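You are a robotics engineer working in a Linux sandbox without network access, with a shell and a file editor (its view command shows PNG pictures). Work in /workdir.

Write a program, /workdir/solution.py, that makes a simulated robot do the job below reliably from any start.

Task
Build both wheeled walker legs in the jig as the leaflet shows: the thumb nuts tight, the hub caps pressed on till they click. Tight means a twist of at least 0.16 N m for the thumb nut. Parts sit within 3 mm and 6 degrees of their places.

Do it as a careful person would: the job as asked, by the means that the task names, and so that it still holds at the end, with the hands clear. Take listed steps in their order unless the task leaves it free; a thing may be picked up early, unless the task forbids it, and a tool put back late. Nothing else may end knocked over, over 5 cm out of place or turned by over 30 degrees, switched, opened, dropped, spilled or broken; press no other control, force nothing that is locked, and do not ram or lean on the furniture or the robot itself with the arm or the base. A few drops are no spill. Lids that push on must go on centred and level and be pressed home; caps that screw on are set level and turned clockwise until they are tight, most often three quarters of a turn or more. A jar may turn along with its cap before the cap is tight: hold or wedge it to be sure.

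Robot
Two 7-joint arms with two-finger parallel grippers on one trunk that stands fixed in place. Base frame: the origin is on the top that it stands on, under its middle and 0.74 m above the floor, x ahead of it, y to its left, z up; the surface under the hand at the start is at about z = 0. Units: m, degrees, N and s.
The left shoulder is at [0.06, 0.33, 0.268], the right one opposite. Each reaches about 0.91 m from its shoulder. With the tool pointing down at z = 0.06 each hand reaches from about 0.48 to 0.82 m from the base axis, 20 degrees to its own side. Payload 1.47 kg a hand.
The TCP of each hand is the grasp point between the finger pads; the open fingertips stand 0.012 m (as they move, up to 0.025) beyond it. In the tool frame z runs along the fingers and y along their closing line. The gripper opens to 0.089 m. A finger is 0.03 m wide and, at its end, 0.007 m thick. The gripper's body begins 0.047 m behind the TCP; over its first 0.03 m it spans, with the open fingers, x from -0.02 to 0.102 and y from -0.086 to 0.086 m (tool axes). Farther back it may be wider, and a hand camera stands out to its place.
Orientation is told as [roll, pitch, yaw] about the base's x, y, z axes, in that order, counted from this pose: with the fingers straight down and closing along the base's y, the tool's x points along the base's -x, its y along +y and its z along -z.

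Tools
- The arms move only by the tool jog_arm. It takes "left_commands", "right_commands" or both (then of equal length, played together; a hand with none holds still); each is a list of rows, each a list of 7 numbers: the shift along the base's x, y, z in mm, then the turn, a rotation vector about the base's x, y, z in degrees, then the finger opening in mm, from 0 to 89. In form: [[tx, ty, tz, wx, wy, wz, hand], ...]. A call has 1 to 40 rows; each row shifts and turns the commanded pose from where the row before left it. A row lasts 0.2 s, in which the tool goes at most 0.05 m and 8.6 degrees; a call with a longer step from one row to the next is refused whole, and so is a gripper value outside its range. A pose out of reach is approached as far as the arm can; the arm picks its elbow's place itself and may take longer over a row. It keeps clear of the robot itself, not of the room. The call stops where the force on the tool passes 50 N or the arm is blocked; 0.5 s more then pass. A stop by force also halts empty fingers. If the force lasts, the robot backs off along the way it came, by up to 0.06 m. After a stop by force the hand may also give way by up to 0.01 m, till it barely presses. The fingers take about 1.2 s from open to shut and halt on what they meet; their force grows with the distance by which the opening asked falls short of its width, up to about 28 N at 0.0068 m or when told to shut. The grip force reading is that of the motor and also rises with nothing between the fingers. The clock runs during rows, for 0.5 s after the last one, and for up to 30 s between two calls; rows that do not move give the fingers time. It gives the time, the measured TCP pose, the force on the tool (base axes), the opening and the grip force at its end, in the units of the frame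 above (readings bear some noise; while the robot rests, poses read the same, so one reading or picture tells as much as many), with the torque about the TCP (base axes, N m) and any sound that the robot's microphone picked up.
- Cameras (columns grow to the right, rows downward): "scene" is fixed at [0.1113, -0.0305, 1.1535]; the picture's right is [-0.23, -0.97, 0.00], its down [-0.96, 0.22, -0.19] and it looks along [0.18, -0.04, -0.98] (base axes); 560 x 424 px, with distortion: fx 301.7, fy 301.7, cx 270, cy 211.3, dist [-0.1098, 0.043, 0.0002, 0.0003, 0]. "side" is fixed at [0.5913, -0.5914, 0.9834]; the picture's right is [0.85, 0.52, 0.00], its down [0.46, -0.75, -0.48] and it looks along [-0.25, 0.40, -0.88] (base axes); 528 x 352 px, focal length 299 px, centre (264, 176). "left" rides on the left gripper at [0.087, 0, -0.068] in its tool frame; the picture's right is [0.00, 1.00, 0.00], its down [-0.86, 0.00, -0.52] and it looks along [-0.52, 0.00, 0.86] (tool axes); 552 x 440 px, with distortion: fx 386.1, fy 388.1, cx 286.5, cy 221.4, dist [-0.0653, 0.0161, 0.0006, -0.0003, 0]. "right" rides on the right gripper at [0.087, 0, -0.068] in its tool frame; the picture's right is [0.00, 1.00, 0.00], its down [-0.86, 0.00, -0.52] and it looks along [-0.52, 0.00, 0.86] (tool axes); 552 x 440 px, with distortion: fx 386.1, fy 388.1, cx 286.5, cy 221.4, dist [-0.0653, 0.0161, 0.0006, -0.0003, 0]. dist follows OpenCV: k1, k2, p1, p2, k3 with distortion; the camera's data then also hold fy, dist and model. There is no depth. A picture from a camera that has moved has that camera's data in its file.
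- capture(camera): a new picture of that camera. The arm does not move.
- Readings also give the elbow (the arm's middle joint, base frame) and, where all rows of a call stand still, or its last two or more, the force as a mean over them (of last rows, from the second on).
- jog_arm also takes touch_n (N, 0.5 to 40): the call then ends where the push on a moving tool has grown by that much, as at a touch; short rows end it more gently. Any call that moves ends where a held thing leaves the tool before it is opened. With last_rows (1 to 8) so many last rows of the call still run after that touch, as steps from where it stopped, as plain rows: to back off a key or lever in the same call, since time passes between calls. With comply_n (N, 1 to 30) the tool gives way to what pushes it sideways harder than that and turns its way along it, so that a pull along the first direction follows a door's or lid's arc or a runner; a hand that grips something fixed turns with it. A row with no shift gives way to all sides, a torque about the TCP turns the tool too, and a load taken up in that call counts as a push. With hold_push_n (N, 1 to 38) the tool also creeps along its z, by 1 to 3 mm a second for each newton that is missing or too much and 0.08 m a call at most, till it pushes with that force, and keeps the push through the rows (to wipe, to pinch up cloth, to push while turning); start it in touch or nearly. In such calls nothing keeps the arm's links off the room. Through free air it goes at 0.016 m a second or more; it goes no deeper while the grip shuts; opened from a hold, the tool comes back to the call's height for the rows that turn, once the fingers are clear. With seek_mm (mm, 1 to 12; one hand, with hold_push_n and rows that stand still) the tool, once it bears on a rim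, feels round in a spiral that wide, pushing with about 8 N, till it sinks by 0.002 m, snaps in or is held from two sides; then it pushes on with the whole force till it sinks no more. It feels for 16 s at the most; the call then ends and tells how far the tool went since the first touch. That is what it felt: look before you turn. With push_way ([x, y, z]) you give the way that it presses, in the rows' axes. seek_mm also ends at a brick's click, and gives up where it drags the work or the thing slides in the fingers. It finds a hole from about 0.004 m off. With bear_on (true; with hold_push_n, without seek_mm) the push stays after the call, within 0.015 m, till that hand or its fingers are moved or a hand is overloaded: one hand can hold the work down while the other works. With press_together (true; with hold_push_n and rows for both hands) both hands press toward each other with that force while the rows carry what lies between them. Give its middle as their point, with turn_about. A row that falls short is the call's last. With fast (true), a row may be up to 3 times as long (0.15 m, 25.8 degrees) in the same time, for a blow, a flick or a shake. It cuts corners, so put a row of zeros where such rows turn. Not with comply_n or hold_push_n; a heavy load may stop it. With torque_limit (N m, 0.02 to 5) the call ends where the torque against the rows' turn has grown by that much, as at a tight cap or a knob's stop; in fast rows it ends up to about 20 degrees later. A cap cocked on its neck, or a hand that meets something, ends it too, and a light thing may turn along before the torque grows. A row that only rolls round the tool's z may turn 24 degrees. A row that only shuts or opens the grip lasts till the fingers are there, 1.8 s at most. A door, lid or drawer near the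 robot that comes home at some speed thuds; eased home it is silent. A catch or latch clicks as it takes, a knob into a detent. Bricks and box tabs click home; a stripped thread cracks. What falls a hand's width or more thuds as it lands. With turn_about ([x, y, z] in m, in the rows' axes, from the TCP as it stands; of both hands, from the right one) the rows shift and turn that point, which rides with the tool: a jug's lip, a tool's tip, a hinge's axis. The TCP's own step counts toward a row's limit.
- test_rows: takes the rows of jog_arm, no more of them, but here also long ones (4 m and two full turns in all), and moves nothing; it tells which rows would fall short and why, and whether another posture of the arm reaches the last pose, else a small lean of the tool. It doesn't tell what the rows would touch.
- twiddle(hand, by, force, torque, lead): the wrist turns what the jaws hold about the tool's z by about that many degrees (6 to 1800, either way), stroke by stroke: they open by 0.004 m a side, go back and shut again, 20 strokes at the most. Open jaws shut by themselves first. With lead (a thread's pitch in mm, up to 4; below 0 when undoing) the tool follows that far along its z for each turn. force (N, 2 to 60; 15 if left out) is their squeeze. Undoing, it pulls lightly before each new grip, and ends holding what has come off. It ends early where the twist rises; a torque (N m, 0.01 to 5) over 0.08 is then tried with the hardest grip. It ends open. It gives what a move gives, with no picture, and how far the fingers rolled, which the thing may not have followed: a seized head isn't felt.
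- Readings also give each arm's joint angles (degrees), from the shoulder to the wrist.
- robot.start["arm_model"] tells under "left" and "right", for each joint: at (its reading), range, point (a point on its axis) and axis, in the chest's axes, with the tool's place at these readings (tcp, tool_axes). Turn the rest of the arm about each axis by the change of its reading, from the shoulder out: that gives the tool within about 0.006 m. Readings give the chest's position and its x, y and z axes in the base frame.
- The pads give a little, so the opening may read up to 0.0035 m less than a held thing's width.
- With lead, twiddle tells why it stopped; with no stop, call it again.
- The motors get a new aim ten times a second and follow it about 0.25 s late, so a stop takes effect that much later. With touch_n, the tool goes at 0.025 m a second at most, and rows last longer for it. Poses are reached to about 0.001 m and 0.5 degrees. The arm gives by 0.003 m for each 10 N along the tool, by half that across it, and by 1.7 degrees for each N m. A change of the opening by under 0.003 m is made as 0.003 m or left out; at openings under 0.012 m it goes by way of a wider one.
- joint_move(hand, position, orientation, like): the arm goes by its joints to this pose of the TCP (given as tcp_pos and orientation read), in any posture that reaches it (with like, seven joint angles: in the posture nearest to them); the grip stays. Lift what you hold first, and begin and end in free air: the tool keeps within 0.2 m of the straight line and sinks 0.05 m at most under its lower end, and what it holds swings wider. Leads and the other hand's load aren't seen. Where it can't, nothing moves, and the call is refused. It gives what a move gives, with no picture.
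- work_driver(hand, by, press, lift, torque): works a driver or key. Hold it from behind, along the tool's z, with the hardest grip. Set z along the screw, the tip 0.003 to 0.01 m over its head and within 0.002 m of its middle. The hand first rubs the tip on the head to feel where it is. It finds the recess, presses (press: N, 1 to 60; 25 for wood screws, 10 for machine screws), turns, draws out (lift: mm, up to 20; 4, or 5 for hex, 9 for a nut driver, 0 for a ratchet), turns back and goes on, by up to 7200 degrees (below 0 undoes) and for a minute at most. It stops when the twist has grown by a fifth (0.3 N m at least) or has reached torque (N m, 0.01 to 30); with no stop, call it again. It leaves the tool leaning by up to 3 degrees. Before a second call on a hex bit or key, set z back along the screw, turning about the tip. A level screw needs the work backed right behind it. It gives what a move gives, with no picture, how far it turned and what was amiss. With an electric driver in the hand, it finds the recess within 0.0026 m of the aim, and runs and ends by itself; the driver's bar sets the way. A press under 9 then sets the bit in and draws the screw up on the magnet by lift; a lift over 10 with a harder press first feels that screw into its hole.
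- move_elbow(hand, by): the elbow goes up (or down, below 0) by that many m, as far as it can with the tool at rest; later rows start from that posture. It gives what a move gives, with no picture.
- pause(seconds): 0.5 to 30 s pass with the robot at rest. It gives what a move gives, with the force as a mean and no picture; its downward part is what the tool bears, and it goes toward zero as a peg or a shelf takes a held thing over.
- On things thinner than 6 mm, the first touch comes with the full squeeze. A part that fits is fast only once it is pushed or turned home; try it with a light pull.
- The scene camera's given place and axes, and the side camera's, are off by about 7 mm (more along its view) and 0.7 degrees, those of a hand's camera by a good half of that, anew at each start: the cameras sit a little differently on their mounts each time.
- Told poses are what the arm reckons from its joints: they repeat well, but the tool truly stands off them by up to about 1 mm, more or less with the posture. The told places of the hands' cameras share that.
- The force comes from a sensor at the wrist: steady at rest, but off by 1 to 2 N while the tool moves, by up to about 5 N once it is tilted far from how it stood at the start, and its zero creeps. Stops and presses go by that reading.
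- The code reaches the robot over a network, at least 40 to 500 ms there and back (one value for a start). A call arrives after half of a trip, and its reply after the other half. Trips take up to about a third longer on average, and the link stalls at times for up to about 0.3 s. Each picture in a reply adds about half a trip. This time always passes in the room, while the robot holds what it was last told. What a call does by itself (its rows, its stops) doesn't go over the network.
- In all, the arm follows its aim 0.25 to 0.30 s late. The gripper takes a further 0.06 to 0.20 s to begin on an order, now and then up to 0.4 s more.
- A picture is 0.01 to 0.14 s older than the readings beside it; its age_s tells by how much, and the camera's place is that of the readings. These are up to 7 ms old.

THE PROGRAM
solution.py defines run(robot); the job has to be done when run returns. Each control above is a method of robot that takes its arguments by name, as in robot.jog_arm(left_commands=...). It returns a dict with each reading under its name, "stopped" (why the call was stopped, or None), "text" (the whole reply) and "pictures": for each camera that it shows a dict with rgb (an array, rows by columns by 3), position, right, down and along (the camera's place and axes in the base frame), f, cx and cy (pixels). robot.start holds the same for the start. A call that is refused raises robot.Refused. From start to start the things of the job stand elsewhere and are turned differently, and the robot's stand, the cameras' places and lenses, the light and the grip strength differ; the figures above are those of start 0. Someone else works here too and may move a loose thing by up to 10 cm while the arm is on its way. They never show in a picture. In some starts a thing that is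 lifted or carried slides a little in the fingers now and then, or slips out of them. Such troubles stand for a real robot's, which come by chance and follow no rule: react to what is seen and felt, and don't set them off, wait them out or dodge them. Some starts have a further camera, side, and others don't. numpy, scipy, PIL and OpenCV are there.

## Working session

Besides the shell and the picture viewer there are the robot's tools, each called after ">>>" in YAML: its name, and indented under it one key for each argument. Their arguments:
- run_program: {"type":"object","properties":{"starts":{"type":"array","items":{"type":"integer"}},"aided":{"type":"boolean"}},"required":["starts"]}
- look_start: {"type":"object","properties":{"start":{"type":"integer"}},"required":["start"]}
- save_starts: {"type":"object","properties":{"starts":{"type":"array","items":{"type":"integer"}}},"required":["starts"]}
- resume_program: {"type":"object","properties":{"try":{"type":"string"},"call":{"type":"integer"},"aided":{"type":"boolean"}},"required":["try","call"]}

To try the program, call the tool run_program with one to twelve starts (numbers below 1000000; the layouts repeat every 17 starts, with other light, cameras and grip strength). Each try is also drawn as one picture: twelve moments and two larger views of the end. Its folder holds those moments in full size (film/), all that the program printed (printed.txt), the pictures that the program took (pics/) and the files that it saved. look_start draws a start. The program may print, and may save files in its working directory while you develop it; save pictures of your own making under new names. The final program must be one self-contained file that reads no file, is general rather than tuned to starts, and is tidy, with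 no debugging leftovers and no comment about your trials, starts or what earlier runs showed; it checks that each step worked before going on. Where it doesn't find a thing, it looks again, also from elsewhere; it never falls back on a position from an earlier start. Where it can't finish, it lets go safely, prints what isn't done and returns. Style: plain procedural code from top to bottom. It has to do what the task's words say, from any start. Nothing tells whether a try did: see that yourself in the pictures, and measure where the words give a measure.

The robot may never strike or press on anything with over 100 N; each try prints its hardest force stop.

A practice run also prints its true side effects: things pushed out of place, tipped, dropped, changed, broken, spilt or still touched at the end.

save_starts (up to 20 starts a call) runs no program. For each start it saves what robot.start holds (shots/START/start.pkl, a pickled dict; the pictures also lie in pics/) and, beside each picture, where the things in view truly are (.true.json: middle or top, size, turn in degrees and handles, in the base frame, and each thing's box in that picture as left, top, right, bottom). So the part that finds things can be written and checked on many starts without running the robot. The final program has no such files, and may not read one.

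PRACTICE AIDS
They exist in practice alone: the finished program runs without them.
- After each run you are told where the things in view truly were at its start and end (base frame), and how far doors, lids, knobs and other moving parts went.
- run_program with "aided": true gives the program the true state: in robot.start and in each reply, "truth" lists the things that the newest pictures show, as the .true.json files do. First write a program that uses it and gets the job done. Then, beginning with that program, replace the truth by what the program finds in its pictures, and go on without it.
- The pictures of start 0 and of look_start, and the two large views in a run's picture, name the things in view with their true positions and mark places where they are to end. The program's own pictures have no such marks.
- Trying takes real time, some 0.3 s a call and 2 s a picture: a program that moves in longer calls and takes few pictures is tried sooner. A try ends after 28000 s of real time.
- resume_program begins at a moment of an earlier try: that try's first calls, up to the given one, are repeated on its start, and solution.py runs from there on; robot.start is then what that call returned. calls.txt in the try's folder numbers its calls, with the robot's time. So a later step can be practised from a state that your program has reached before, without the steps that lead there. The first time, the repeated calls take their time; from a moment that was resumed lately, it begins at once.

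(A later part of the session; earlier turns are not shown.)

```bash
cd /workdir; ls; wc -l src/*.py; ls runs | tail -30
```

```text
__pycache__
build.sh
dev
final_try.py
keep
pics
runs
shots
solution.py
src
src_old_0100
src_old_1830
src_old_2320
start0
   101 src/a_head.py
   452 src/b_arm.py
   210 src/c_vision.py
   351 src/d_find.py
   767 src/e_job.py
   151 src/f_search.py
    29 src/x_drop.py
    22 src/x_exp.py
    84 src/x_exp2.py
    79 src/x_exp3.py
    30 src/x_nut.py
    34 src/x_test.py
   102 src/z_dev.py
  2412 total
018_start153
018_start157
018_start158
018_start161
018_start164
019_start205
019_start206
019_start207
019_start208
019_start209
019_start210
019_start211
019_start212
019_start213
019_start214
019_start215
019_start216
020_start209
021_start102
021_start103
021_start104
021_start105
021_start106
021_start107
021_start109
021_start110
021_start111
021_start113
021_start114
021_start116
```

```bash
cd /workdir; for s in 107 109 110 111 113 114 116; do echo "=== $s"; grep -E "FELL|RECOVERED|STUCK|CRASH|make_out|pick up|at it|width|put aside" runs/021_start$s/log.txt | cut -c1-170 | head -40; done; echo; grep -A22 CRASH runs/021_start104/log.txt | cut -c1-160
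```

```text
=== 107
[109 t214 r411] ===== FELL nut 0 [([0.138, -0.084, 0.013], 90), ([0.236, -0.3, 0.006], 0)]
[119 t233 r444] make_out nut [183.71, -31.64, 81.49] [113, 116, 119] [0.5, 0.45, 0.4, 0.34] [221.5, -58.4, 17.8] lean 95 proof 0.5 | [215.0, -58.5, 20.2] lean 85 proof 0.
[129 t260 r492] make_out nut [137.0, -81.5, 6.0] [123, 126, 129] [0.92, 0.91, 0.62, 0.58] [137.1, -83.8, 13.0] lean 90 proof 2.5 | [134.3, -83.2, 13.0] lean 90 proof 1.8 
[129 t260 r492] pick up 24 None
[140 t289 r539] make_out nut [137.15, -83.83, 13.05] [133, 137, 140] [0.89, 0.88, 0.56, 0.51] [137.2, -84.0, 13.2] lean 90 proof 1.6 | [134.3, -83.4, 13.3] lean 92 proof 
[140 t289 r539] pick up 24 None
[149 t310 r576] make_out nut [137.23, -83.95, 13.2] [143, 146, 149] [0.97, 0.95, 0.66, 0.66] [137.3, -83.8, 13.0] lean 89 proof 2.9 | [139.1, -82.7, 4.3] lean 90 proof 0.
[149 t310 r576] pick up 24 None
[158 t332 r621] make_out nut [137.29, -83.76, 12.97] [152, 155, 158] [0.99, 0.99, 0.66, 0.66] [137.5, -83.8, 13.1] lean 90 proof 2.6 | [134.7, -83.2, 13.0] lean 90 proof 
[158 t332 r621] pick up 24 None
[168 t357 r662] make_out nut [137.54, -83.79, 13.05] [162, 165, 168] [0.79, 0.78, 0.51, 0.51] [137.2, -83.7, 13.1] lean 89 proof 2.3 | [135.5, -83.5, 13.4] lean 88 proof 
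[168 t357 r662] pick up 24 None
[178 t381 r703] make_out nut [137.19, -83.7, 13.08] [172, 175, 178] [0.99, 0.99, 0.65, 0.64] [137.4, -83.6, 13.0] lean 90 proof 2.3 | [134.6, -83.1, 13.1] lean 89 proof 1
[178 t381 r703] pick up 24 None
[187 t401 r740] make_out nut [137.41, -83.62, 13.04] [181, 184, 187] [0.93, 0.93, 0.52, 0.52] [137.4, -83.7, 12.9] lean 90 proof 1.7 | [134.5, -83.2, 13.0] lean 90 proof 
[187 t401 r740] pick up 24 None
[188 t401 r746] STUCK a fallen nut cannot be stood up [([0.138, -0.084, 0.013], 90), ([0.236, -0.3, 0.006], 0)]
[207 t441 r804] ===== FELL leg 0 [([0.495, -0.435, 0.045], 0), ([0.266, -0.142, 0.015], 90)]
[222 t469 r850] make_out leg [247.63, -170.93, 97.82] [213, 219, 222] [0.77, 0.75] [252.2, -169.9, 15.6] lean 88 proof 3.9 | [252.2, -169.9, 15.7] lean 93 proof 2.4 | [25
[222 t469 r852] pick up 33 ('left', np.float64(8.2), 0.0384, [246.52, -159.02, 35.31], array([-0.  ,  0.34, -0.94]))
[226 t491 r880]    at it [0.18, -0.58, 0.59] [-0.1 -0.1 -0.1] final [-0.   -0.71 -0.71] [10.0, 13.5, 34.47]
[227 t493 r885]    width 0.0248
[234 t517 r936] put aside leg [309.52, 289.93, 0.0] foot [309.97, 289.83, 0.61]
[247 t538 r974] make_out leg [309.52, 289.93, 0.0] [241, 244, 247] [0.79, 0.77] [310.0, 292.5, 14.0] lean 0 proof 7.0 | [310.0, 292.4, 14.3] lean 41 proof 1.9 | [310.1, 2
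[248 t538 r981] RECOVERED leg [310.05, 292.47, 0.0] [([0.495, -0.435, 0.045], 0), ([0.31, 0.292, 0.045], 0)]
[265 t577 r1037] ===== FELL cap 0 [([0.311, 0.159, 0.023], 90), ([0.214, -0.376, 0.013], 0)]
[275 t596 r1081] make_out cap [393.53, 187.95, 72.98] [269, 272, 275] [0.32, 0.31, 0.32, 0.31] 
[284 t618 r1119] make_out cap [307.5, 153.0, 6.0] [278, 281, 284] [1.0, 1.0, 0.92, 0.92] [310.4, 158.9, 22.6] lean 90 proof 1.9 | [308.4, 160.5, 22.8] lean 90 proof 1.4 |
[284 t618 r1121] pick up 24 ('left', np.float64(2.9), 0.059, [318.57, 152.59, 36.04], array([-0.41, -0.  , -0.91]))
[288 t640 r1147]    at it [-0.97, -0.99, 0.06] [-0.6  0.1 -0.3] final [ 0.83  0.   -0.56] [-17.95, 0.0, 25.88]
[289 t642 r1150]    width 0.0455
[295 t664 r1196] put aside cap [309.52, -220.07, 0.0] foot [309.94, -220.12, -0.16]
[310 t691 r1247] make_out cap [309.52, -220.07, 0.0] [303, 307, 310] [1.0, 0.99, 1.0, 1.0] [316.4, -217.3, 12.9] lean 0 proof 2.4 | [316.5, -217.3, 9.3] lean 180 proof 1.
[311 t691 r1257] RECOVERED cap [316.43, -217.28, 0.0] [([0.317, -0.217, 0.013], 0), ([0.214, -0.376, 0.013], 0)]
[328 t728 r1307] ===== FELL spacer 0 [([0.678, 0.415, 0.006], 0), ([0.314, -0.368, 0.026], 0)]
[338 t746 r1334] make_out spacer [553.35, 353.5, 85.93] [332, 335, 338] [0.52, 0.51, 0.31] [559.0, 371.3, 28.1] lean 89 proof 0.5 | [559.4, 370.9, 28.6] lean 91 proof 0.2
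[349 t769 r1368] make_out spacer [675.5, 409.5, 6.0] [341, 345, 349] [0.33, 0.33, 0.71, 0.52] [678.1, 414.7, 5.8] lean 0 proof 6.2 | [678.9, 411.4, 8.0] lean 35 proof 2.0
[350 t769 r1374] RECOVERED spacer [678.15, 414.7, 0.0] [([0.678, 0.415, 0.006], 0), ([0.314, -0.368, 0.026], 0)]
=== 109
[115 t214 r412] ===== FELL nut 0 [([0.355, 0.29, 0.006], 0), ([0.486, -0.194, 0.006], 0)]
[127 t239 r457] make_out nut [347.36, 299.8, 70.93] [119, 123, 127] [0.98, 0.98, 0.94, 0.93] [354.4, 289.7, 6.3] lean 0 proof 3.4 | [353.7, 289.5, 7.7] lean 34 proof 0.7 
[128 t239 r464] RECOVERED nut [354.4, 289.75, 0.0] [([0.355, 0.29, 0.006], 0), ([0.486, -0.194, 0.006], 0)]
[149 t283 r523] ===== FELL leg 0 [([0.217, -0.04, 0.045], 0), ([0.286, -0.286, 0.045], 0)]
[159 t303 r557] make_out leg [265.86, -275.76, 94.39] [153, 156, 159] [0.79, 0.75] [286.2, -286.7, 14.3] lean 1 proof 6.5 | [286.9, -286.8, 15.5] lean 93 proof 1.6 | [286
[160 t303 r565] RECOVERED leg [286.22, -286.72, 0.0] [([0.217, -0.04, 0.045], 0), ([0.286, -0.286, 0.045], 0)]
[178 t341 r630] ===== FELL cap 0 []
[188 t355 r657] make_out cap [540.49, 254.14, 82.67] [182, 185, 188] [0.36, 0.36, 0.34, 0.34] 
[197 t373 r693] make_out cap [529.0, 343.5, 6.0] [191, 194, 197] [0.97, 0.96, 1.0, 0.99] [529.2, 345.6, 12.8] lean 180 proof 2.5 | [529.3, 346.1, 14.5] lean 0 proof 2.0 |
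[197 t373 r695] pick up 432 ('left', np.float64(22.6), 0.059, [536.95, 352.15, 28.98], array([-0.53,  0.  , -0.85]))
[201 t392 r729]    at it [0.45, -0.75, -0.28] [-0.3  0.1  0.2] final [ 0.83  0.   -0.56] [-19.43, 0.0, 32.22]
[202 t394 r733]    width 0.0452
[208 t415 r777] put aside cap [570.04, 270.1, 0.0] foot [570.55, 270.57, -0.7]
[222 t434 r809] make_out cap [570.04, 270.1, 0.0] [215, 218, 222] [1.0, 1.0, 1.0, 1.0] [567.1, 274.2, 22.8] lean 90 proof 2.0 | [568.4, 276.4, 22.8] lean 91 proof 1.9 | [
[222 t434 r811] pick up 24 ('left', np.float64(9.8), 0.059, [565.98, 272.27, 39.01], array([-0.14,  0.  , -0.99]))
[231 t456 r847] make_out cap [567.11, 274.24, 22.85] [225, 228, 231] [1.0, 1.0, 0.95, 0.94] [567.0, 274.0, 22.7] lean 90 proof 1.9 | [568.3, 276.2, 22.7] lean 91 proof 1.
[231 t456 r849] pick up 24 ('left', np.float64(12.8), 0.059, [565.87, 272.06, 38.84], array([-0.14,  0.  , -0.99]))
[240 t478 r884] make_out cap [567.0, 274.03, 22.68] [234, 237, 240] [1.0, 1.0, 1.0, 1.0] [566.8, 274.2, 22.8] lean 90 proof 2.0 | [568.1, 276.3, 22.8] lean 91 proof 1.6 |
[240 t478 r886] pick up 24 ('left', np.float64(15.6), 0.059, [565.63, 272.22, 38.94], array([ 0.14, -0.  , -0.99]))
[249 t499 r924] make_out cap [566.76, 274.2, 22.78] [243, 246, 249] [1.0, 1.0, 0.95, 0.94] [566.7, 274.0, 22.9] lean 89 proof 1.7 | [568.1, 276.3, 22.5] lean 90 proof 1.5
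[249 t499 r925] pick up 24 ('left', np.float64(17.0), 0.059, [565.61, 272.04, 39.05], array([-0.14,  0.  , -0.99]))
[258 t519 r957] make_out cap [566.73, 274.02, 22.88] [252, 255, 258] [1.0, 1.0, 0.94, 0.94] [567.1, 274.2, 22.7] lean 90 proof 1.9 | [568.4, 276.5, 22.7] lean 90 proof 1.
[258 t519 r958] pick up 24 ('left', np.float64(15.7), 0.059, [570.44, 279.98, 37.73], array([ 0.41,  0.  , -0.91]))
[262 t540 r985]    at it [0.16, -0.48, 0.37] [-0.3 -0.6 -0.1] final [ 0.83  0.   -0.56] [-21.88, 0.0, 31.24]
[263 t542 r988]    width 0.0455
[270 t563 r1028] put aside cap [630.04, 270.1, 0.0] foot [630.52, 269.88, -0.06]
[286 t593 r1084] make_out cap [630.04, 270.1, 0.0] [278, 282, 286] [0.99, 0.99, 0.92, 0.9] [667.3, 226.2, 12.7] lean 180 proof 2.1 | [667.3, 226.4, 16.1] lean 0 proof 1.9
[286 t593 r1088] pick up 432 None
[287 t593 r1098] STUCK a fallen cap cannot be stood up [([0.667, 0.226, 0.013], 180), ([0.354, -0.492, 0.013], 0)]
[305 t631 r1152] ===== FELL spacer 0 [([0.409, 0.365, 0.008], 90)]
[315 t650 r1186] make_out spacer [427.49, 295.14, 96.44] [309, 312, 315] [0.54, 0.53, 0.33, 0.31] [425.5, 324.3, 57.7] lean 99 proof 0.4 | [426.4, 327.1, 53.9] lean 60 pr
[335 t689 r1251] make_out spacer [407.0, 66.5, 6.0] [328, 331, 335] [0.66, 0.64, 0.44, 0.41] [411.6, 90.8, 12.4] lean 100 proof 0.6 | [409.4, 91.4, 12.4] lean 81 proof 0.
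[354 t728 r1315] make_out spacer [221.0, -27.0, 6.0] [348, 351, 354] [0.92, 0.84, 0.55, 0.5] [224.0, -18.1, 10.3] lean 104 proof 0.6 | [224.1, -19.3, 11.9] lean 83 proof 
[363 t748 r1347] make_out spacer [219.5, -52.5, 6.0] [357, 360, 363] [0.91, 0.81, 0.51, 0.48] [220.9, -42.1, 25.8] lean 67 proof 0.6 | [218.2, -42.7, 25.1] lean 67 proof 
[372 t768 r1379] make_out spacer [228.0, 47.0, 6.0] [366, 369, 372] [0.89, 0.85, 0.55, 0.53] [227.9, 29.9, 19.7] lean 101 proof 0.9 | [226.3, 17.5, 17.3] lean 66 proof 0.
[381 t788 r1417] make_out spacer [225.5, 18.5, 6.0] [375, 378, 381] [0.93, 0.83, 0.52, 0.49] [221.4, 7.6, 25.1] lean 57 proof 1.1 | [222.6, 7.0, 27.6] lean 54 proof 0.8 |
[390 t808 r1457] make_out spacer [437.0, 141.5, 6.0] [384, 387, 390] [0.7, 0.67, 0.49, 0.46] [427.2, 128.9, 34.7] lean 78 proof 0.7 | [436.2, 165.8, 28.2] lean 62 proof 0
[399 t828 r1495] make_out spacer [388.5, 49.5, 6.0] [393, 396, 399] [0.67, 0.65, 0.43, 0.41] [400.0, 62.7, 8.4] lean 112 proof 0.6 | [400.0, 62.9, 8.6] lean 65 proof 0.5 
[408 t848 r1527] make_out spacer [214.5, -126.5, 6.0] [402, 405, 408] [0.84, 0.79, 0.47, 0.46] [212.6, -127.6, 18.4] lean 79 proof 1.5 | [214.3, -124.2, 14.2] lean 89 pro
[408 t848 r1527] pick up 72 None
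=== 110
[105 t227 r425] ===== FELL wheel 0 [([0.235, 0.219, 0.018], 0), ([0.496, 0.16, 0.018], 0)]
[115 t248 r460] make_out wheel [492.08, 158.65, 60.33] [109, 112, 115] [0.99, 0.99, 0.99, 0.99] [495.9, 160.3, 17.8] lean 0 proof 3.6 || true [0.496, 0.16] z[0.0, 0.036] 
[116 t248 r469] RECOVERED wheel [495.93, 160.34, 0.0] [([0.235, 0.219, 0.018], 0), ([0.496, 0.16, 0.018], 0)]
[133 t288 r534] ===== FELL cap 0 []
[144 t309 r573] make_out cap [630.94, 291.95, 71.03] [137, 140, 144] [0.36, 0.36, 0.3] 
[154 t333 r619] make_out cap [653.5, 380.0, 6.0] [147, 150, 154] [0.98, 0.98, 1.0, 1.0] [657.6, 381.9, 12.9] lean 180 proof 2.4 | [657.6, 381.8, 16.7] lean 0 proof 1.9 | 
[154 t333 r621] pick up 432 ('left', np.float64(22.7), 0.059, [655.82, 371.88, 29.1], array([-0.53,  0.  , -0.85]))
[159 t357 r653]    at it [-0.12, -0.78, -0.4] [ 0.1 -0.1  0.1] final [ 0.83  0.   -0.56] [-19.43, 0.0, 32.22]
[160 t359 r657]    width 0.0451
[167 t383 r710] put aside cap [629.57, 239.76, 0.0] foot [630.02, 240.13, -0.63]
[183 t410 r757] make_out cap [629.57, 239.76, 0.0] [175, 179, 183] [1.0, 1.0, 0.95, 0.94] [631.3, 242.5, 22.8] lean 90 proof 2.1 | [630.3, 244.5, 23.1] lean 90 proof 1.7 
[183 t410 r758] pick up 24 ('left', np.float64(14.3), 0.059, [631.35, 242.47, 39.06], array([ 0.,  0., -1.]))
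[187 t430 r783]    at it [-0.05, 0.53, 0.74] [-0.1  0.   0.2] final [-0.53  0.   -0.85] [13.99, 0.0, 38.69]
[188 t432 r787]    width 0.0451
[195 t454 r829] put aside cap [629.57, 269.76, 0.0] foot [629.67, 269.96, -1.44]
[209 t481 r875] make_out cap [629.57, 269.76, 0.0] [202, 205, 209] [0.59, 0.58, 0.57, 0.56] 
[220 t506 r916] make_out cap [645.5, 218.5, 6.0] [213, 216, 220] [0.99, 0.99, 1.0, 1.0] [638.9, 215.8, 12.7] lean 180 proof 2.7 | [638.9, 215.7, 16.2] lean 0 proof 2.0 | 
[220 t506 r917] pick up 432 ('left', np.float64(22.4), 0.059, [640.68, 225.73, 28.86], array([-0.53,  0.  , -0.85]))
[224 t527 r942]    at it [-0.28, 1.07, 0.14] [-0.2  0.   0.5] final [ 0.83  0.   -0.56] [-19.43, 0.0, 32.22]
[225 t529 r945]    width 0.0451
[232 t555 r997] put aside cap [599.57, 239.76, 0.0] foot [599.58, 239.67, 0.73]
[246 t579 r1037] make_out cap [599.57, 239.76, 0.0] [239, 242, 246] [1.0, 1.0, 1.0, 1.0] [600.3, 240.6, 22.9] lean 90 proof 1.9 | [600.9, 243.1, 22.9] lean 90 proof 1.7 |
[246 t579 r1039] pick up 24 ('left', np.float64(7.0), 0.059, [599.55, 236.17, 38.62], array([-0.28,  0.  , -0.96]))
[251 t603 r1067]    at it [0.45, -0.37, -0.02] [-0.3  0.2  0.1] final [ 0.83  0.   -0.56] [-16.12, 0.0, 27.25]
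[252 t605 r1072]    width 0.0451
[259 t628 r1121] put aside cap [629.57, 269.76, 0.0] foot [629.51, 269.49, 0.4]
[273 t653 r1161] make_out cap [629.57, 269.76, 0.0] [267, 270, 273] [1.0, 1.0, 1.0, 1.0] [630.6, 267.9, 12.8] lean 0 proof 2.3 | [630.7, 267.8, 8.9] lean 180 proof 0.9 | 
[274 t653 r1168] RECOVERED cap [630.62, 267.85, 0.0] [([0.631, 0.268, 0.013], 0), ([0.424, -0.481, 0.013], 0)]
=== 111
[116 t260 r476] ===== FELL nut 0 [([0.183, 0.175, 0.006], 0), ([0.259, -0.327, 0.006], 0)]
[127 t282 r514] make_out nut [200.92, 160.13, 87.57] [120, 124, 127] [1.0, 1.0, 0.99, 0.99] [182.2, 174.4, 6.3] lean 0 proof 3.7 | [182.6, 175.2, 6.7] lean 38 proof 1.0 |
[128 t282 r522] RECOVERED nut [182.24, 174.38, 0.0] [([0.183, 0.175, 0.006], 0), ([0.259, -0.327, 0.006], 0)]
[155 t347 r623] ===== FELL nut 0 [([0.277, 0.176, 0.006], 0), ([0.259, -0.327, 0.006], 0)]
[166 t370 r664] make_out nut [259.28, -327.35, 59.11] [160, 163, 166] [0.95, 0.95, 0.93, 0.91] [258.6, -326.8, 6.4] lean 0 proof 3.5 | [258.8, -327.3, 9.6] lean 166 proof
[167 t370 r672] RECOVERED nut [258.56, -326.78, 0.0] [([0.277, 0.176, 0.006], 0), ([0.259, -0.327, 0.006], 0)]
[185 t413 r739] ===== FELL wheel 0 [([0.211, 0.404, 0.018], 0), ([0.411, 0.22, 0.018], 0)]
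[195 t435 r770] make_out wheel [414.2, 215.96, 59.23] [189, 192, 195] [0.99, 0.99, 0.99, 0.99] [411.5, 219.3, 17.6] lean 0 proof 3.3 || true [0.411, 0.22] z[0.0, 0.036] t
[196 t435 r775] RECOVERED wheel [411.49, 219.34, 0.0] [([0.211, 0.404, 0.018], 0), ([0.411, 0.22, 0.018], 0)]
[213 t475 r835] ===== FELL cap 0 [([0.517, 0.362, 0.013], 180), ([0.503, -0.246, 0.013], 0)]
[223 t494 r866] make_out cap [529.65, 437.87, 74.98] [217, 220, 223] [0.39, 0.35, 0.33, 0.33] [519.3, 365.6, 13.9] lean 180 proof 0.1 | [522.6, 368.1, 17.9] lean 99 proof
[232 t517 r905] make_out cap [514.0, 359.5, 6.0] [226, 229, 232] [0.97, 0.97, 1.0, 1.0] [517.4, 361.8, 12.6] lean 180 proof 2.2 | [517.3, 361.8, 14.4] lean 0 proof 2.0 | 
[232 t517 r907] pick up 432 ('left', np.float64(22.5), 0.059, [515.64, 371.8, 28.8], array([-0.53, -0.  , -0.85]))
[236 t537 r932]    at it [0.36, -0.7, -0.4] [-0.5  1.  -0.5] final [ 0.83  0.   -0.56] [-19.43, 0.0, 32.22]
[237 t540 r935]    width 0.0455
[245 t565 r984] put aside cap [550.05, 319.52, 0.0] foot [550.16, 319.52, -0.87]
[260 t591 r1030] make_out cap [550.05, 319.52, 0.0] [253, 256, 260] [1.0, 1.0, 0.94, 0.93] [549.7, 321.0, 22.6] lean 90 proof 2.3 | [548.6, 323.0, 22.9] lean 90 proof 1.5
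[260 t591 r1031] pick up 24 ('left', np.float64(15.6), 0.059, [548.58, 323.0, 38.72], array([-0.14,  0.  , -0.99]))
[264 t612 r1059]    at it [0.42, 0.4, -0.12] [0.  0.4 0.1] final [-0.53  0.   -0.85] [13.94, 0.0, 38.63]
[265 t614 r1064]    width 0.0452
[272 t636 r1109] put aside cap [520.05, 349.52, 0.0] foot [520.22, 349.72, -0.58]
[285 t660 r1153] make_out cap [520.05, 349.52, 0.0] [279, 282, 285] [0.59, 0.58, 0.56, 0.56] [519.8, 303.1, 21.2] lean 80 proof 0.0 || None
[295 t684 r1192] make_out cap [513.0, 301.0, 6.0] [288, 291, 295] [0.99, 0.99, 1.0, 1.0] [516.8, 296.3, 12.7] lean 180 proof 2.2 | [516.7, 296.2, 16.1] lean 0 proof 2.1 |
[295 t684 r1194] pick up 432 ('left', np.float64(23.0), 0.059, [511.69, 305.02, 28.92], array([-0.53,  0.  , -0.85]))
[299 t705 r1220]    at it [0.51, -0.02, -0.02] [-0.5  0.1 -0.1] final [ 0.83  0.   -0.56] [-19.43, 0.0, 32.22]
[300 t708 r1224]    width 0.0455
[307 t733 r1271] put aside cap [520.05, 319.52, 0.0] foot [519.94, 319.86, -0.85]
[322 t758 r1310] make_out cap [520.05, 319.52, 0.0] [315, 318, 322] [1.0, 1.0, 0.94, 0.93] [517.3, 319.1, 22.8] lean 90 proof 1.9 | [516.3, 321.1, 23.2] lean 90 proof 1.4
[322 t758 r1313] pick up 24 ('left', np.float64(11.7), 0.059, [516.12, 321.06, 38.93], array([ 0.14,  0.  , -0.99]))
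[326 t780 r1340]    at it [-0.52, -0.86, 0.47] [-0.2  0.3  0. ] final [ 0.83  0.   -0.56] [-20.77, 0.0, 30.33]
[327 t782 r1344]    width 0.0448
[334 t806 r1398] put aside cap [580.05, 319.52, 0.0] foot [579.97, 319.92, 0.48]
[349 t832 r1445] make_out cap [580.05, 319.52, 0.0] [342, 345, 349] [1.0, 1.0, 1.0, 0.99] [575.2, 328.4, 12.8] lean 0 proof 2.4 | [575.2, 328.4, 8.9] lean 180 proof 0.9 |
[350 t832 r1453] RECOVERED cap [575.16, 328.41, 0.0] [([0.574, 0.328, 0.013], 0), ([0.503, -0.246, 0.013], 0)]
=== 113
[116 t223 r441] ===== FELL nut 0 [([0.624, 0.258, 0.006], 180), ([0.458, -0.24, 0.006], 0)]
[127 t240 r477] make_out nut [582.02, 270.05, 57.36] [120, 123, 127] [0.8, 0.78, 0.55, 0.54] [623.7, 256.5, 6.3] lean 180 proof 3.9 | [623.6, 256.5, 4.9] lean 0 proof 2.0
[127 t240 r479] pick up 432 ('left', np.float64(27.6), 0.039, [618.4, 265.66, 27.93], array([ 0.83,  0.  , -0.56]))
[132 t265 r514]    at it [-0.2, 0.84, 1.07] [ 0.2  0.2 -0.3] final [-0.53  0.   -0.85] [-2.03, 0.0, 36.76]
[133 t267 r518]    width 0.0256
[139 t289 r561] put aside nut [549.99, 230.08, 0.0] foot [549.8, 230.13, -1.23]
[152 t311 r597] make_out nut [549.99, 230.08, 0.0] [146, 149, 152] [0.99, 0.98, 0.71, 0.7] [551.4, 230.7, 13.1] lean 89 proof 2.6 | [552.0, 231.8, 14.2] lean 122 proof 1.
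[152 t311 r601] pick up 24 ('left', np.float64(8.4), 0.039, [549.8, 222.82, 33.23], array([ 0.,  0., -1.]))
[156 t333 r631]    at it [0.2, 0.18, -0.43] [-0.3  0.3 -0.4] final [ 0.83  0.   -0.56] [-18.27, 0.0, 27.07]
[157 t334 r634]    width 0.0256
[164 t357 r688] put aside nut [549.99, 230.08, 0.0] foot [549.84, 229.76, -2.35]
[177 t384 r735] make_out nut [549.99, 230.08, 0.0] [171, 174, 177] [1.0, 1.0, 1.0, 1.0] [552.3, 235.1, 6.1] lean 0 proof 3.7 | [553.1, 235.4, 6.7] lean 43 proof 1.2 | [55
[178 t384 r742] RECOVERED nut [552.32, 235.08, 0.0] [([0.551, 0.235, 0.006], 0), ([0.458, -0.24, 0.006], 0)]
[197 t423 r796] ===== FELL nut 0 [([0.568, 0.273, 0.006], 0), ([0.458, -0.24, 0.006], 0)]
[208 t442 r828] make_out nut [557.64, 251.3, 91.45] [201, 204, 208] [1.0, 1.0, 1.0, 0.99] [567.9, 272.6, 6.2] lean 0 proof 3.6 | [567.6, 272.3, 7.2] lean 27 proof 0.9 | [
[209 t442 r836] RECOVERED nut [567.91, 272.64, 0.0] [([0.568, 0.273, 0.006], 0), ([0.458, -0.24, 0.006], 0)]
[227 t481 r896] ===== FELL wheel 0 [([0.214, 0.426, 0.018], 0), ([0.414, 0.182, 0.018], 0)]
[237 t497 r921] make_out wheel [403.12, 164.33, 86.3] [231, 234, 237] [0.99, 0.99, 0.99, 0.99] [415.4, 182.4, 17.6] lean 0 proof 3.5 || true [0.414, 0.182] z[0.0, 0.036] 
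[238 t497 r926] RECOVERED wheel [415.39, 182.39, 0.0] [([0.214, 0.426, 0.018], 0), ([0.414, 0.182, 0.018], 0)]
[257 t537 r982] ===== FELL cap 0 [([0.21, 0.254, 0.013], 180), ([0.469, -0.495, 0.013], 0)]
[270 t562 r1022] make_out cap [179.03, 171.89, 57.82] [263, 267, 270] [0.31, 0.31, 0.36, 0.34] 
[282 t587 r1070] make_out cap [210.5, 253.0, 6.0] [275, 279, 282] [0.94, 0.93, 0.99, 0.97] [211.0, 254.7, 12.6] lean 180 proof 2.2 | [210.9, 254.6, 14.4] lean 0 proof 2.1
[282 t587 r1074] pick up 432 ('right', np.float64(22.7), 0.059, [221.13, 254.68, 28.82], array([-0.53,  0.  , -0.85]))
[286 t608 r1101]    at it [-0.43, 0.22, -0.12] [-0.4  0.1 -0.2] final [ 0.83  0.   -0.56] [-19.43, 0.0, 32.22]
[287 t609 r1104]    width 0.0454
[293 t632 r1148] put aside cap [189.99, 260.08, 0.0] foot [189.91, 259.82, -0.63]
[308 t658 r1194] make_out cap [189.99, 260.08, 0.0] [301, 305, 308] [1.0, 1.0, 1.0, 1.0] [189.1, 257.3, 23.0] lean 87 proof 2.1 | [192.2, 256.3, 22.6] lean 91 proof 1.3 |
[308 t658 r1195] pick up 24 ('right', np.float64(16.5), 0.059, [191.24, 256.47, 39.17], array([-0.14,  0.  , -0.99]))
[312 t677 r1218]    at it [0.26, -0.47, -0.87] [-0.5 -0.2 -0.3] final [-0.53  0.   -0.85] [13.99, 0.0, 38.69]
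[313 t679 r1221]    width 0.0451
[322 t703 r1277] put aside cap [219.99, 230.08, 0.0] foot [220.18, 230.14, -0.92]
[337 t729 r1320] make_out cap [219.99, 230.08, 0.0] [330, 334, 337] [0.93, 0.93, 0.97, 0.97] [185.4, 261.1, 12.6] lean 180 proof 2.2 | [185.3, 261.0, 14.3] lean 0 proof 2
[337 t729 r1322] pick up 432 ('right', np.float64(23.3), 0.059, [190.43, 252.34, 28.77], array([-0.53,  0.  , -0.85]))
[341 t750 r1354]    at it [0.77, -0.64, 0.43] [-0.4 -0.3 -0.3] final [ 0.83  0.   -0.56] [-19.43, 0.0, 32.22]
[342 t752 r1357]    width 0.0448
[349 t773 r1410] put aside cap [249.99, 230.08, 0.0] foot [249.86, 230.3, -0.93]
[364 t800 r1454] make_out cap [249.99, 230.08, 0.0] [357, 361, 364] [1.0, 1.0, 0.95, 0.94] [249.7, 229.7, 22.4] lean 90 proof 1.9 | [247.4, 228.7, 22.5] lean 90 proof 1.8
[364 t800 r1456] pick up 24 ('right', np.float64(3.4), 0.059, [259.36, 233.41, 35.81], array([-0.41,  0.  , -0.91]))
[368 t819 r1479]    at it [-0.66, -0.61, 0.29] [-0.3 -0.2 -0.5] final [ 0.83  0.   -0.56] [-18.06, 0.0, 25.95]
[369 t821 r1483]    width 0.0451
=== 114
[98 t198 r354] ===== FELL nut 0 [([0.218, 0.006, 0.006], 0), ([0.576, -0.425, 0.006], 0)]
[109 t220 r395] make_out nut [588.3, -447.02, 91.12] [102, 105, 109] [1.0, 1.0, 1.0, 0.99] [575.7, -424.6, 6.1] lean 0 proof 3.7 | [576.2, -424.9, 6.9] lean 33 proof 0.9 
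[110 t220 r401] RECOVERED nut [575.69, -424.61, 0.0] [([0.218, 0.006, 0.006], 0), ([0.576, -0.425, 0.006], 0)]
[128 t259 r464] ===== FELL nut 0 [([0.219, 0.003, 0.006], 180), ([0.576, -0.425, 0.006], 0)]
[138 t277 r496] make_out nut [203.45, 18.44, 102.82] [132, 135, 138] [1.0, 1.0, 1.0, 0.95] [219.2, 3.0, 6.2] lean 180 proof 4.1 | [219.3, 3.0, 3.2] lean 0 proof 1.9 | [21
[138 t277 r498] pick up 432 ('right', np.float64(28.0), 0.039, [222.12, 7.99, 30.54], array([-0.53, -0.  , -0.85]))
[142 t298 r527]    at it [0.68, -1.39, -0.24] [ 0.6  1.1 -0.2] final [ 0.83  0.   -0.56] [-9.23, 0.0, 35.28]
[143 t300 r530]    width 0.0256
[151 t328 r593] put aside nut [359.91, 290.02, 0.0] foot [359.82, 290.38, -0.78]
[167 t364 r656] make_out nut [359.91, 290.02, 0.0] [159, 163, 167] [0.97, 0.96, 0.65, 0.64] [355.7, 293.2, 13.0] lean 90 proof 2.3 | [358.4, 294.1, 12.9] lean 90 proof 1.
[167 t364 r659] pick up 24 ('left', np.float64(6.2), 0.039, [371.19, 298.94, 30.38], array([-0.41,  0.  , -0.91]))
[173 t393 r700]    at it [0.11, 0.16, 0.02] [ 0.2  0.2 -0.1] final [ 0.83  0.   -0.56] [-15.04, 0.0, 27.33]
[174 t395 r704]    width 0.026
[180 t417 r749] put aside nut [359.91, 290.02, 0.0] foot [359.29, 290.4, -0.98]
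[194 t448 r801] make_out nut [359.91, 290.02, 0.0] [187, 190, 194] [0.86, 0.86, 0.8, 0.79] [359.7, 289.9, 6.4] lean 0 proof 3.0 | [359.8, 290.8, 7.0] lean 33 proof 0.9 | 
[195 t448 r808] RECOVERED nut [359.67, 289.86, 0.0] [([0.36, 0.29, 0.006], 0), ([0.576, -0.425, 0.006], 0)]
[212 t486 r864] ===== FELL wheel 0 [([0.186, 0.13, 0.018], 0), ([0.445, 0.051, 0.018], 0)]
[222 t506 r898] make_out wheel [443.8, 50.29, 53.47] [216, 219, 222] [0.99, 0.99, 0.99, 0.99] [444.5, 51.1, 17.7] lean 0 proof 3.5 || true [0.445, 0.051] z[0.0, 0.036] ti
[223 t506 r904] RECOVERED wheel [444.54, 51.13, 0.0] [([0.186, 0.13, 0.018], 0), ([0.445, 0.051, 0.018], 0)]
[240 t542 r957] ===== FELL cap 0 [([0.431, 0.275, 0.013], 180), ([0.361, -0.61, 0.013], 0)]
[254 t568 r996] make_out cap [383.79, 189.62, 88.96] [245, 249, 254] [] 
[265 t594 r1051] make_out cap [431.5, 272.5, 6.0] [257, 260, 265] [1.0, 1.0, 1.0, 1.0] [430.8, 275.7, 12.7] lean 180 proof 2.4 | [430.7, 275.7, 16.2] lean 0 proof 2.0 | [
[265 t594 r1055] pick up 432 ('right', np.float64(22.9), 0.059, [421.25, 272.27, 28.95], array([-0.53,  0.  , -0.85]))
[270 t618 r1088]    at it [0.45, -0.97, -0.15] [-0.9 -0.4 -1. ] final [ 0.83  0.   -0.56] [-19.43, 0.0, 32.22]
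[271 t620 r1091]    width 0.0456
[279 t648 r1144] put aside cap [389.91, 200.02, 0.0] foot [390.09, 200.14, -0.35]
[296 t682 r1207] make_out cap [389.91, 200.02, 0.0] [288, 292, 296] [0.99, 0.99, 0.99, 0.99] [388.9, 198.3, 22.5] lean 90 proof 1.9 | [386.4, 198.3, 22.6] lean 91 proof 1
[296 t682 r1209] pick up 24 ('left', np.float64(3.7), 0.059, [399.25, 198.2, 35.98], array([-0.41, -0.  , -0.91]))
[302 t707 r1250]    at it [-0.25, -0.0, 0.52] [0.5 0.  0.2] final [ 0.83  0.   -0.56] [-17.82, 0.0, 25.8]
[303 t710 r1254]    width 0.0452
[310 t733 r1311] put aside cap [329.91, 200.02, 0.0] foot [329.53, 199.91, 0.8]
[323 t760 r1357] make_out cap [329.91, 200.02, 0.0] [317, 320, 323] [0.97, 0.97, 1.0, 0.99] [328.0, 200.5, 12.9] lean 0 proof 2.5 | [328.1, 200.5, 9.3] lean 180 proof 1.0
[324 t760 r1363] RECOVERED cap [328.03, 200.49, 0.0] [([0.328, 0.2, 0.013], 0), ([0.361, -0.61, 0.013], 0)]
=== 116
[90 t156 r288] ===== FELL nut 0 [([0.361, 0.071, 0.006], 0), ([0.591, -0.398, 0.006], 0)]
[100 t169 r318] make_out nut [367.57, 86.32, 58.37] [94, 97, 100] [1.0, 1.0, 0.98, 0.98] [361.2, 71.2, 6.4] lean 0 proof 3.7 | [361.5, 72.2, 6.4] lean 39 proof 1.1 | [361
[101 t169 r327] RECOVERED nut [361.16, 71.22, 0.0] [([0.361, 0.071, 0.006], 0), ([0.591, -0.398, 0.006], 0)]
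[118 t203 r380] ===== FELL leg 0 [([0.343, -0.288, 0.045], 0), ([0.265, -0.463, 0.045], 0)]
[128 t219 r416] make_out leg [344.8, -261.31, 96.16] [122, 125, 128] [0.81, 0.8] [343.6, -287.7, 13.9] lean 1 proof 6.8 | [344.0, -287.9, 13.8] lean 96 proof 1.8 | [343.9
[129 t219 r424] RECOVERED leg [343.55, -287.71, 0.0] [([0.343, -0.288, 0.045], 0), ([0.265, -0.463, 0.045], 0)]
[146 t253 r474] ===== FELL cap 0 [([0.346, 0.416, 0.013], 0), ([0.64, -0.435, 0.013], 180)]
[156 t268 r504] make_out cap [542.08, -418.32, 79.13] [150, 153, 156] [0.4, 0.4, 0.32, 0.31] 
[167 t289 r538] make_out cap [633.5, -436.5, 6.0] [160, 163, 167] [0.99, 0.98, 1.0, 1.0] [640.1, -434.4, 14.4] lean 0 proof 2.1 | [640.2, -434.4, 12.6] lean 180 proof 1.8
[168 t289 r545] RECOVERED cap [640.1, -434.44, 0.0] [([0.346, 0.416, 0.013], 0), ([0.64, -0.435, 0.013], 180)]
[185 t318 r596] ===== FELL spacer 0 [([0.421, 0.207, 0.02], 90), ([0.43, -0.354, 0.026], 0)]
[196 t337 r634] make_out spacer [422.92, 190.72, 100.1] [190, 193, 196] [1.0, 1.0, 0.48, 0.42] [420.6, 208.1, 20.5] lean 82 proof 1.9 | [420.5, 208.0, 20.5] lean 98 proof
[196 t337 r635] pick up 72 ('right', np.float64(9.3), 0.028999999999999998, [420.11, 197.88, 41.61], array([-0.28,  0.  , -0.96]))
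[200 t357 r667]    at it [-0.41, -0.88, 0.79] [0.4 0.1 0.5] final [ 0.83  0.   -0.56] [-13.37, 0.0, 29.42]
[201 t359 r669]    width 0.0158
[208 t383 r724] put aside spacer [329.75, 149.96, 0.0] foot [330.1, 149.86, -0.74]
[222 t403 r760] make_out spacer [329.75, 149.96, 0.0] [216, 219, 222] [0.45, 0.45, 0.82, 0.51] [327.1, 151.7, 6.0] lean 0 proof 6.1 | [330.4, 152.1, 5.4] lean 30 proof 2.
[223 t403 r765] RECOVERED spacer [327.05, 151.7, 0.0] [([0.327, 0.151, 0.006], 180), ([0.43, -0.354, 0.026], 0)]

[255 t499 r964] CRASH Traceback (most recent call last):
  File "solution.py", line 2207, in run
    drop_one(kind, rng, on_axle)
    ~~~~~~~~^^^^^^^^^^^^^^^^^^^^
  File "solution.py", line 2149, in drop_one
    if take(plan):
       ~~~~^^^^^^
  File "solution.py", line 1436, in take
    lift(grip)
    ~~~~^^^^^^
  File "solution.py", line 1376, in lift
    jog(grip.hand, [(UP * step, STILL) for step in rises + [rest / 6] * 6])
    ~~~^^^^^^^^^^^^^^^^^^^^^^^^^^^^^^^^^^^^^^^^^^^^^^^^^^^^^^^^^^^^^^^^^^^^
  File "solution.py", line 340, in jog
    return call("jog_arm", **{hand + "_commands": commands}, **options)["stopped"]
           ~~~~^^^^^^^^^^^^^^^^^^^^^^^^^^^^^^^^^^^^^^^^^^^^^^^^^^^^^^^^
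  File "solution.py", line 2056, in call
    return _call(name, **arguments)
  File "solution.py", line 333, in call
    raise Dropped
<run_path>.Dropped

[255 t499 r964] END
```

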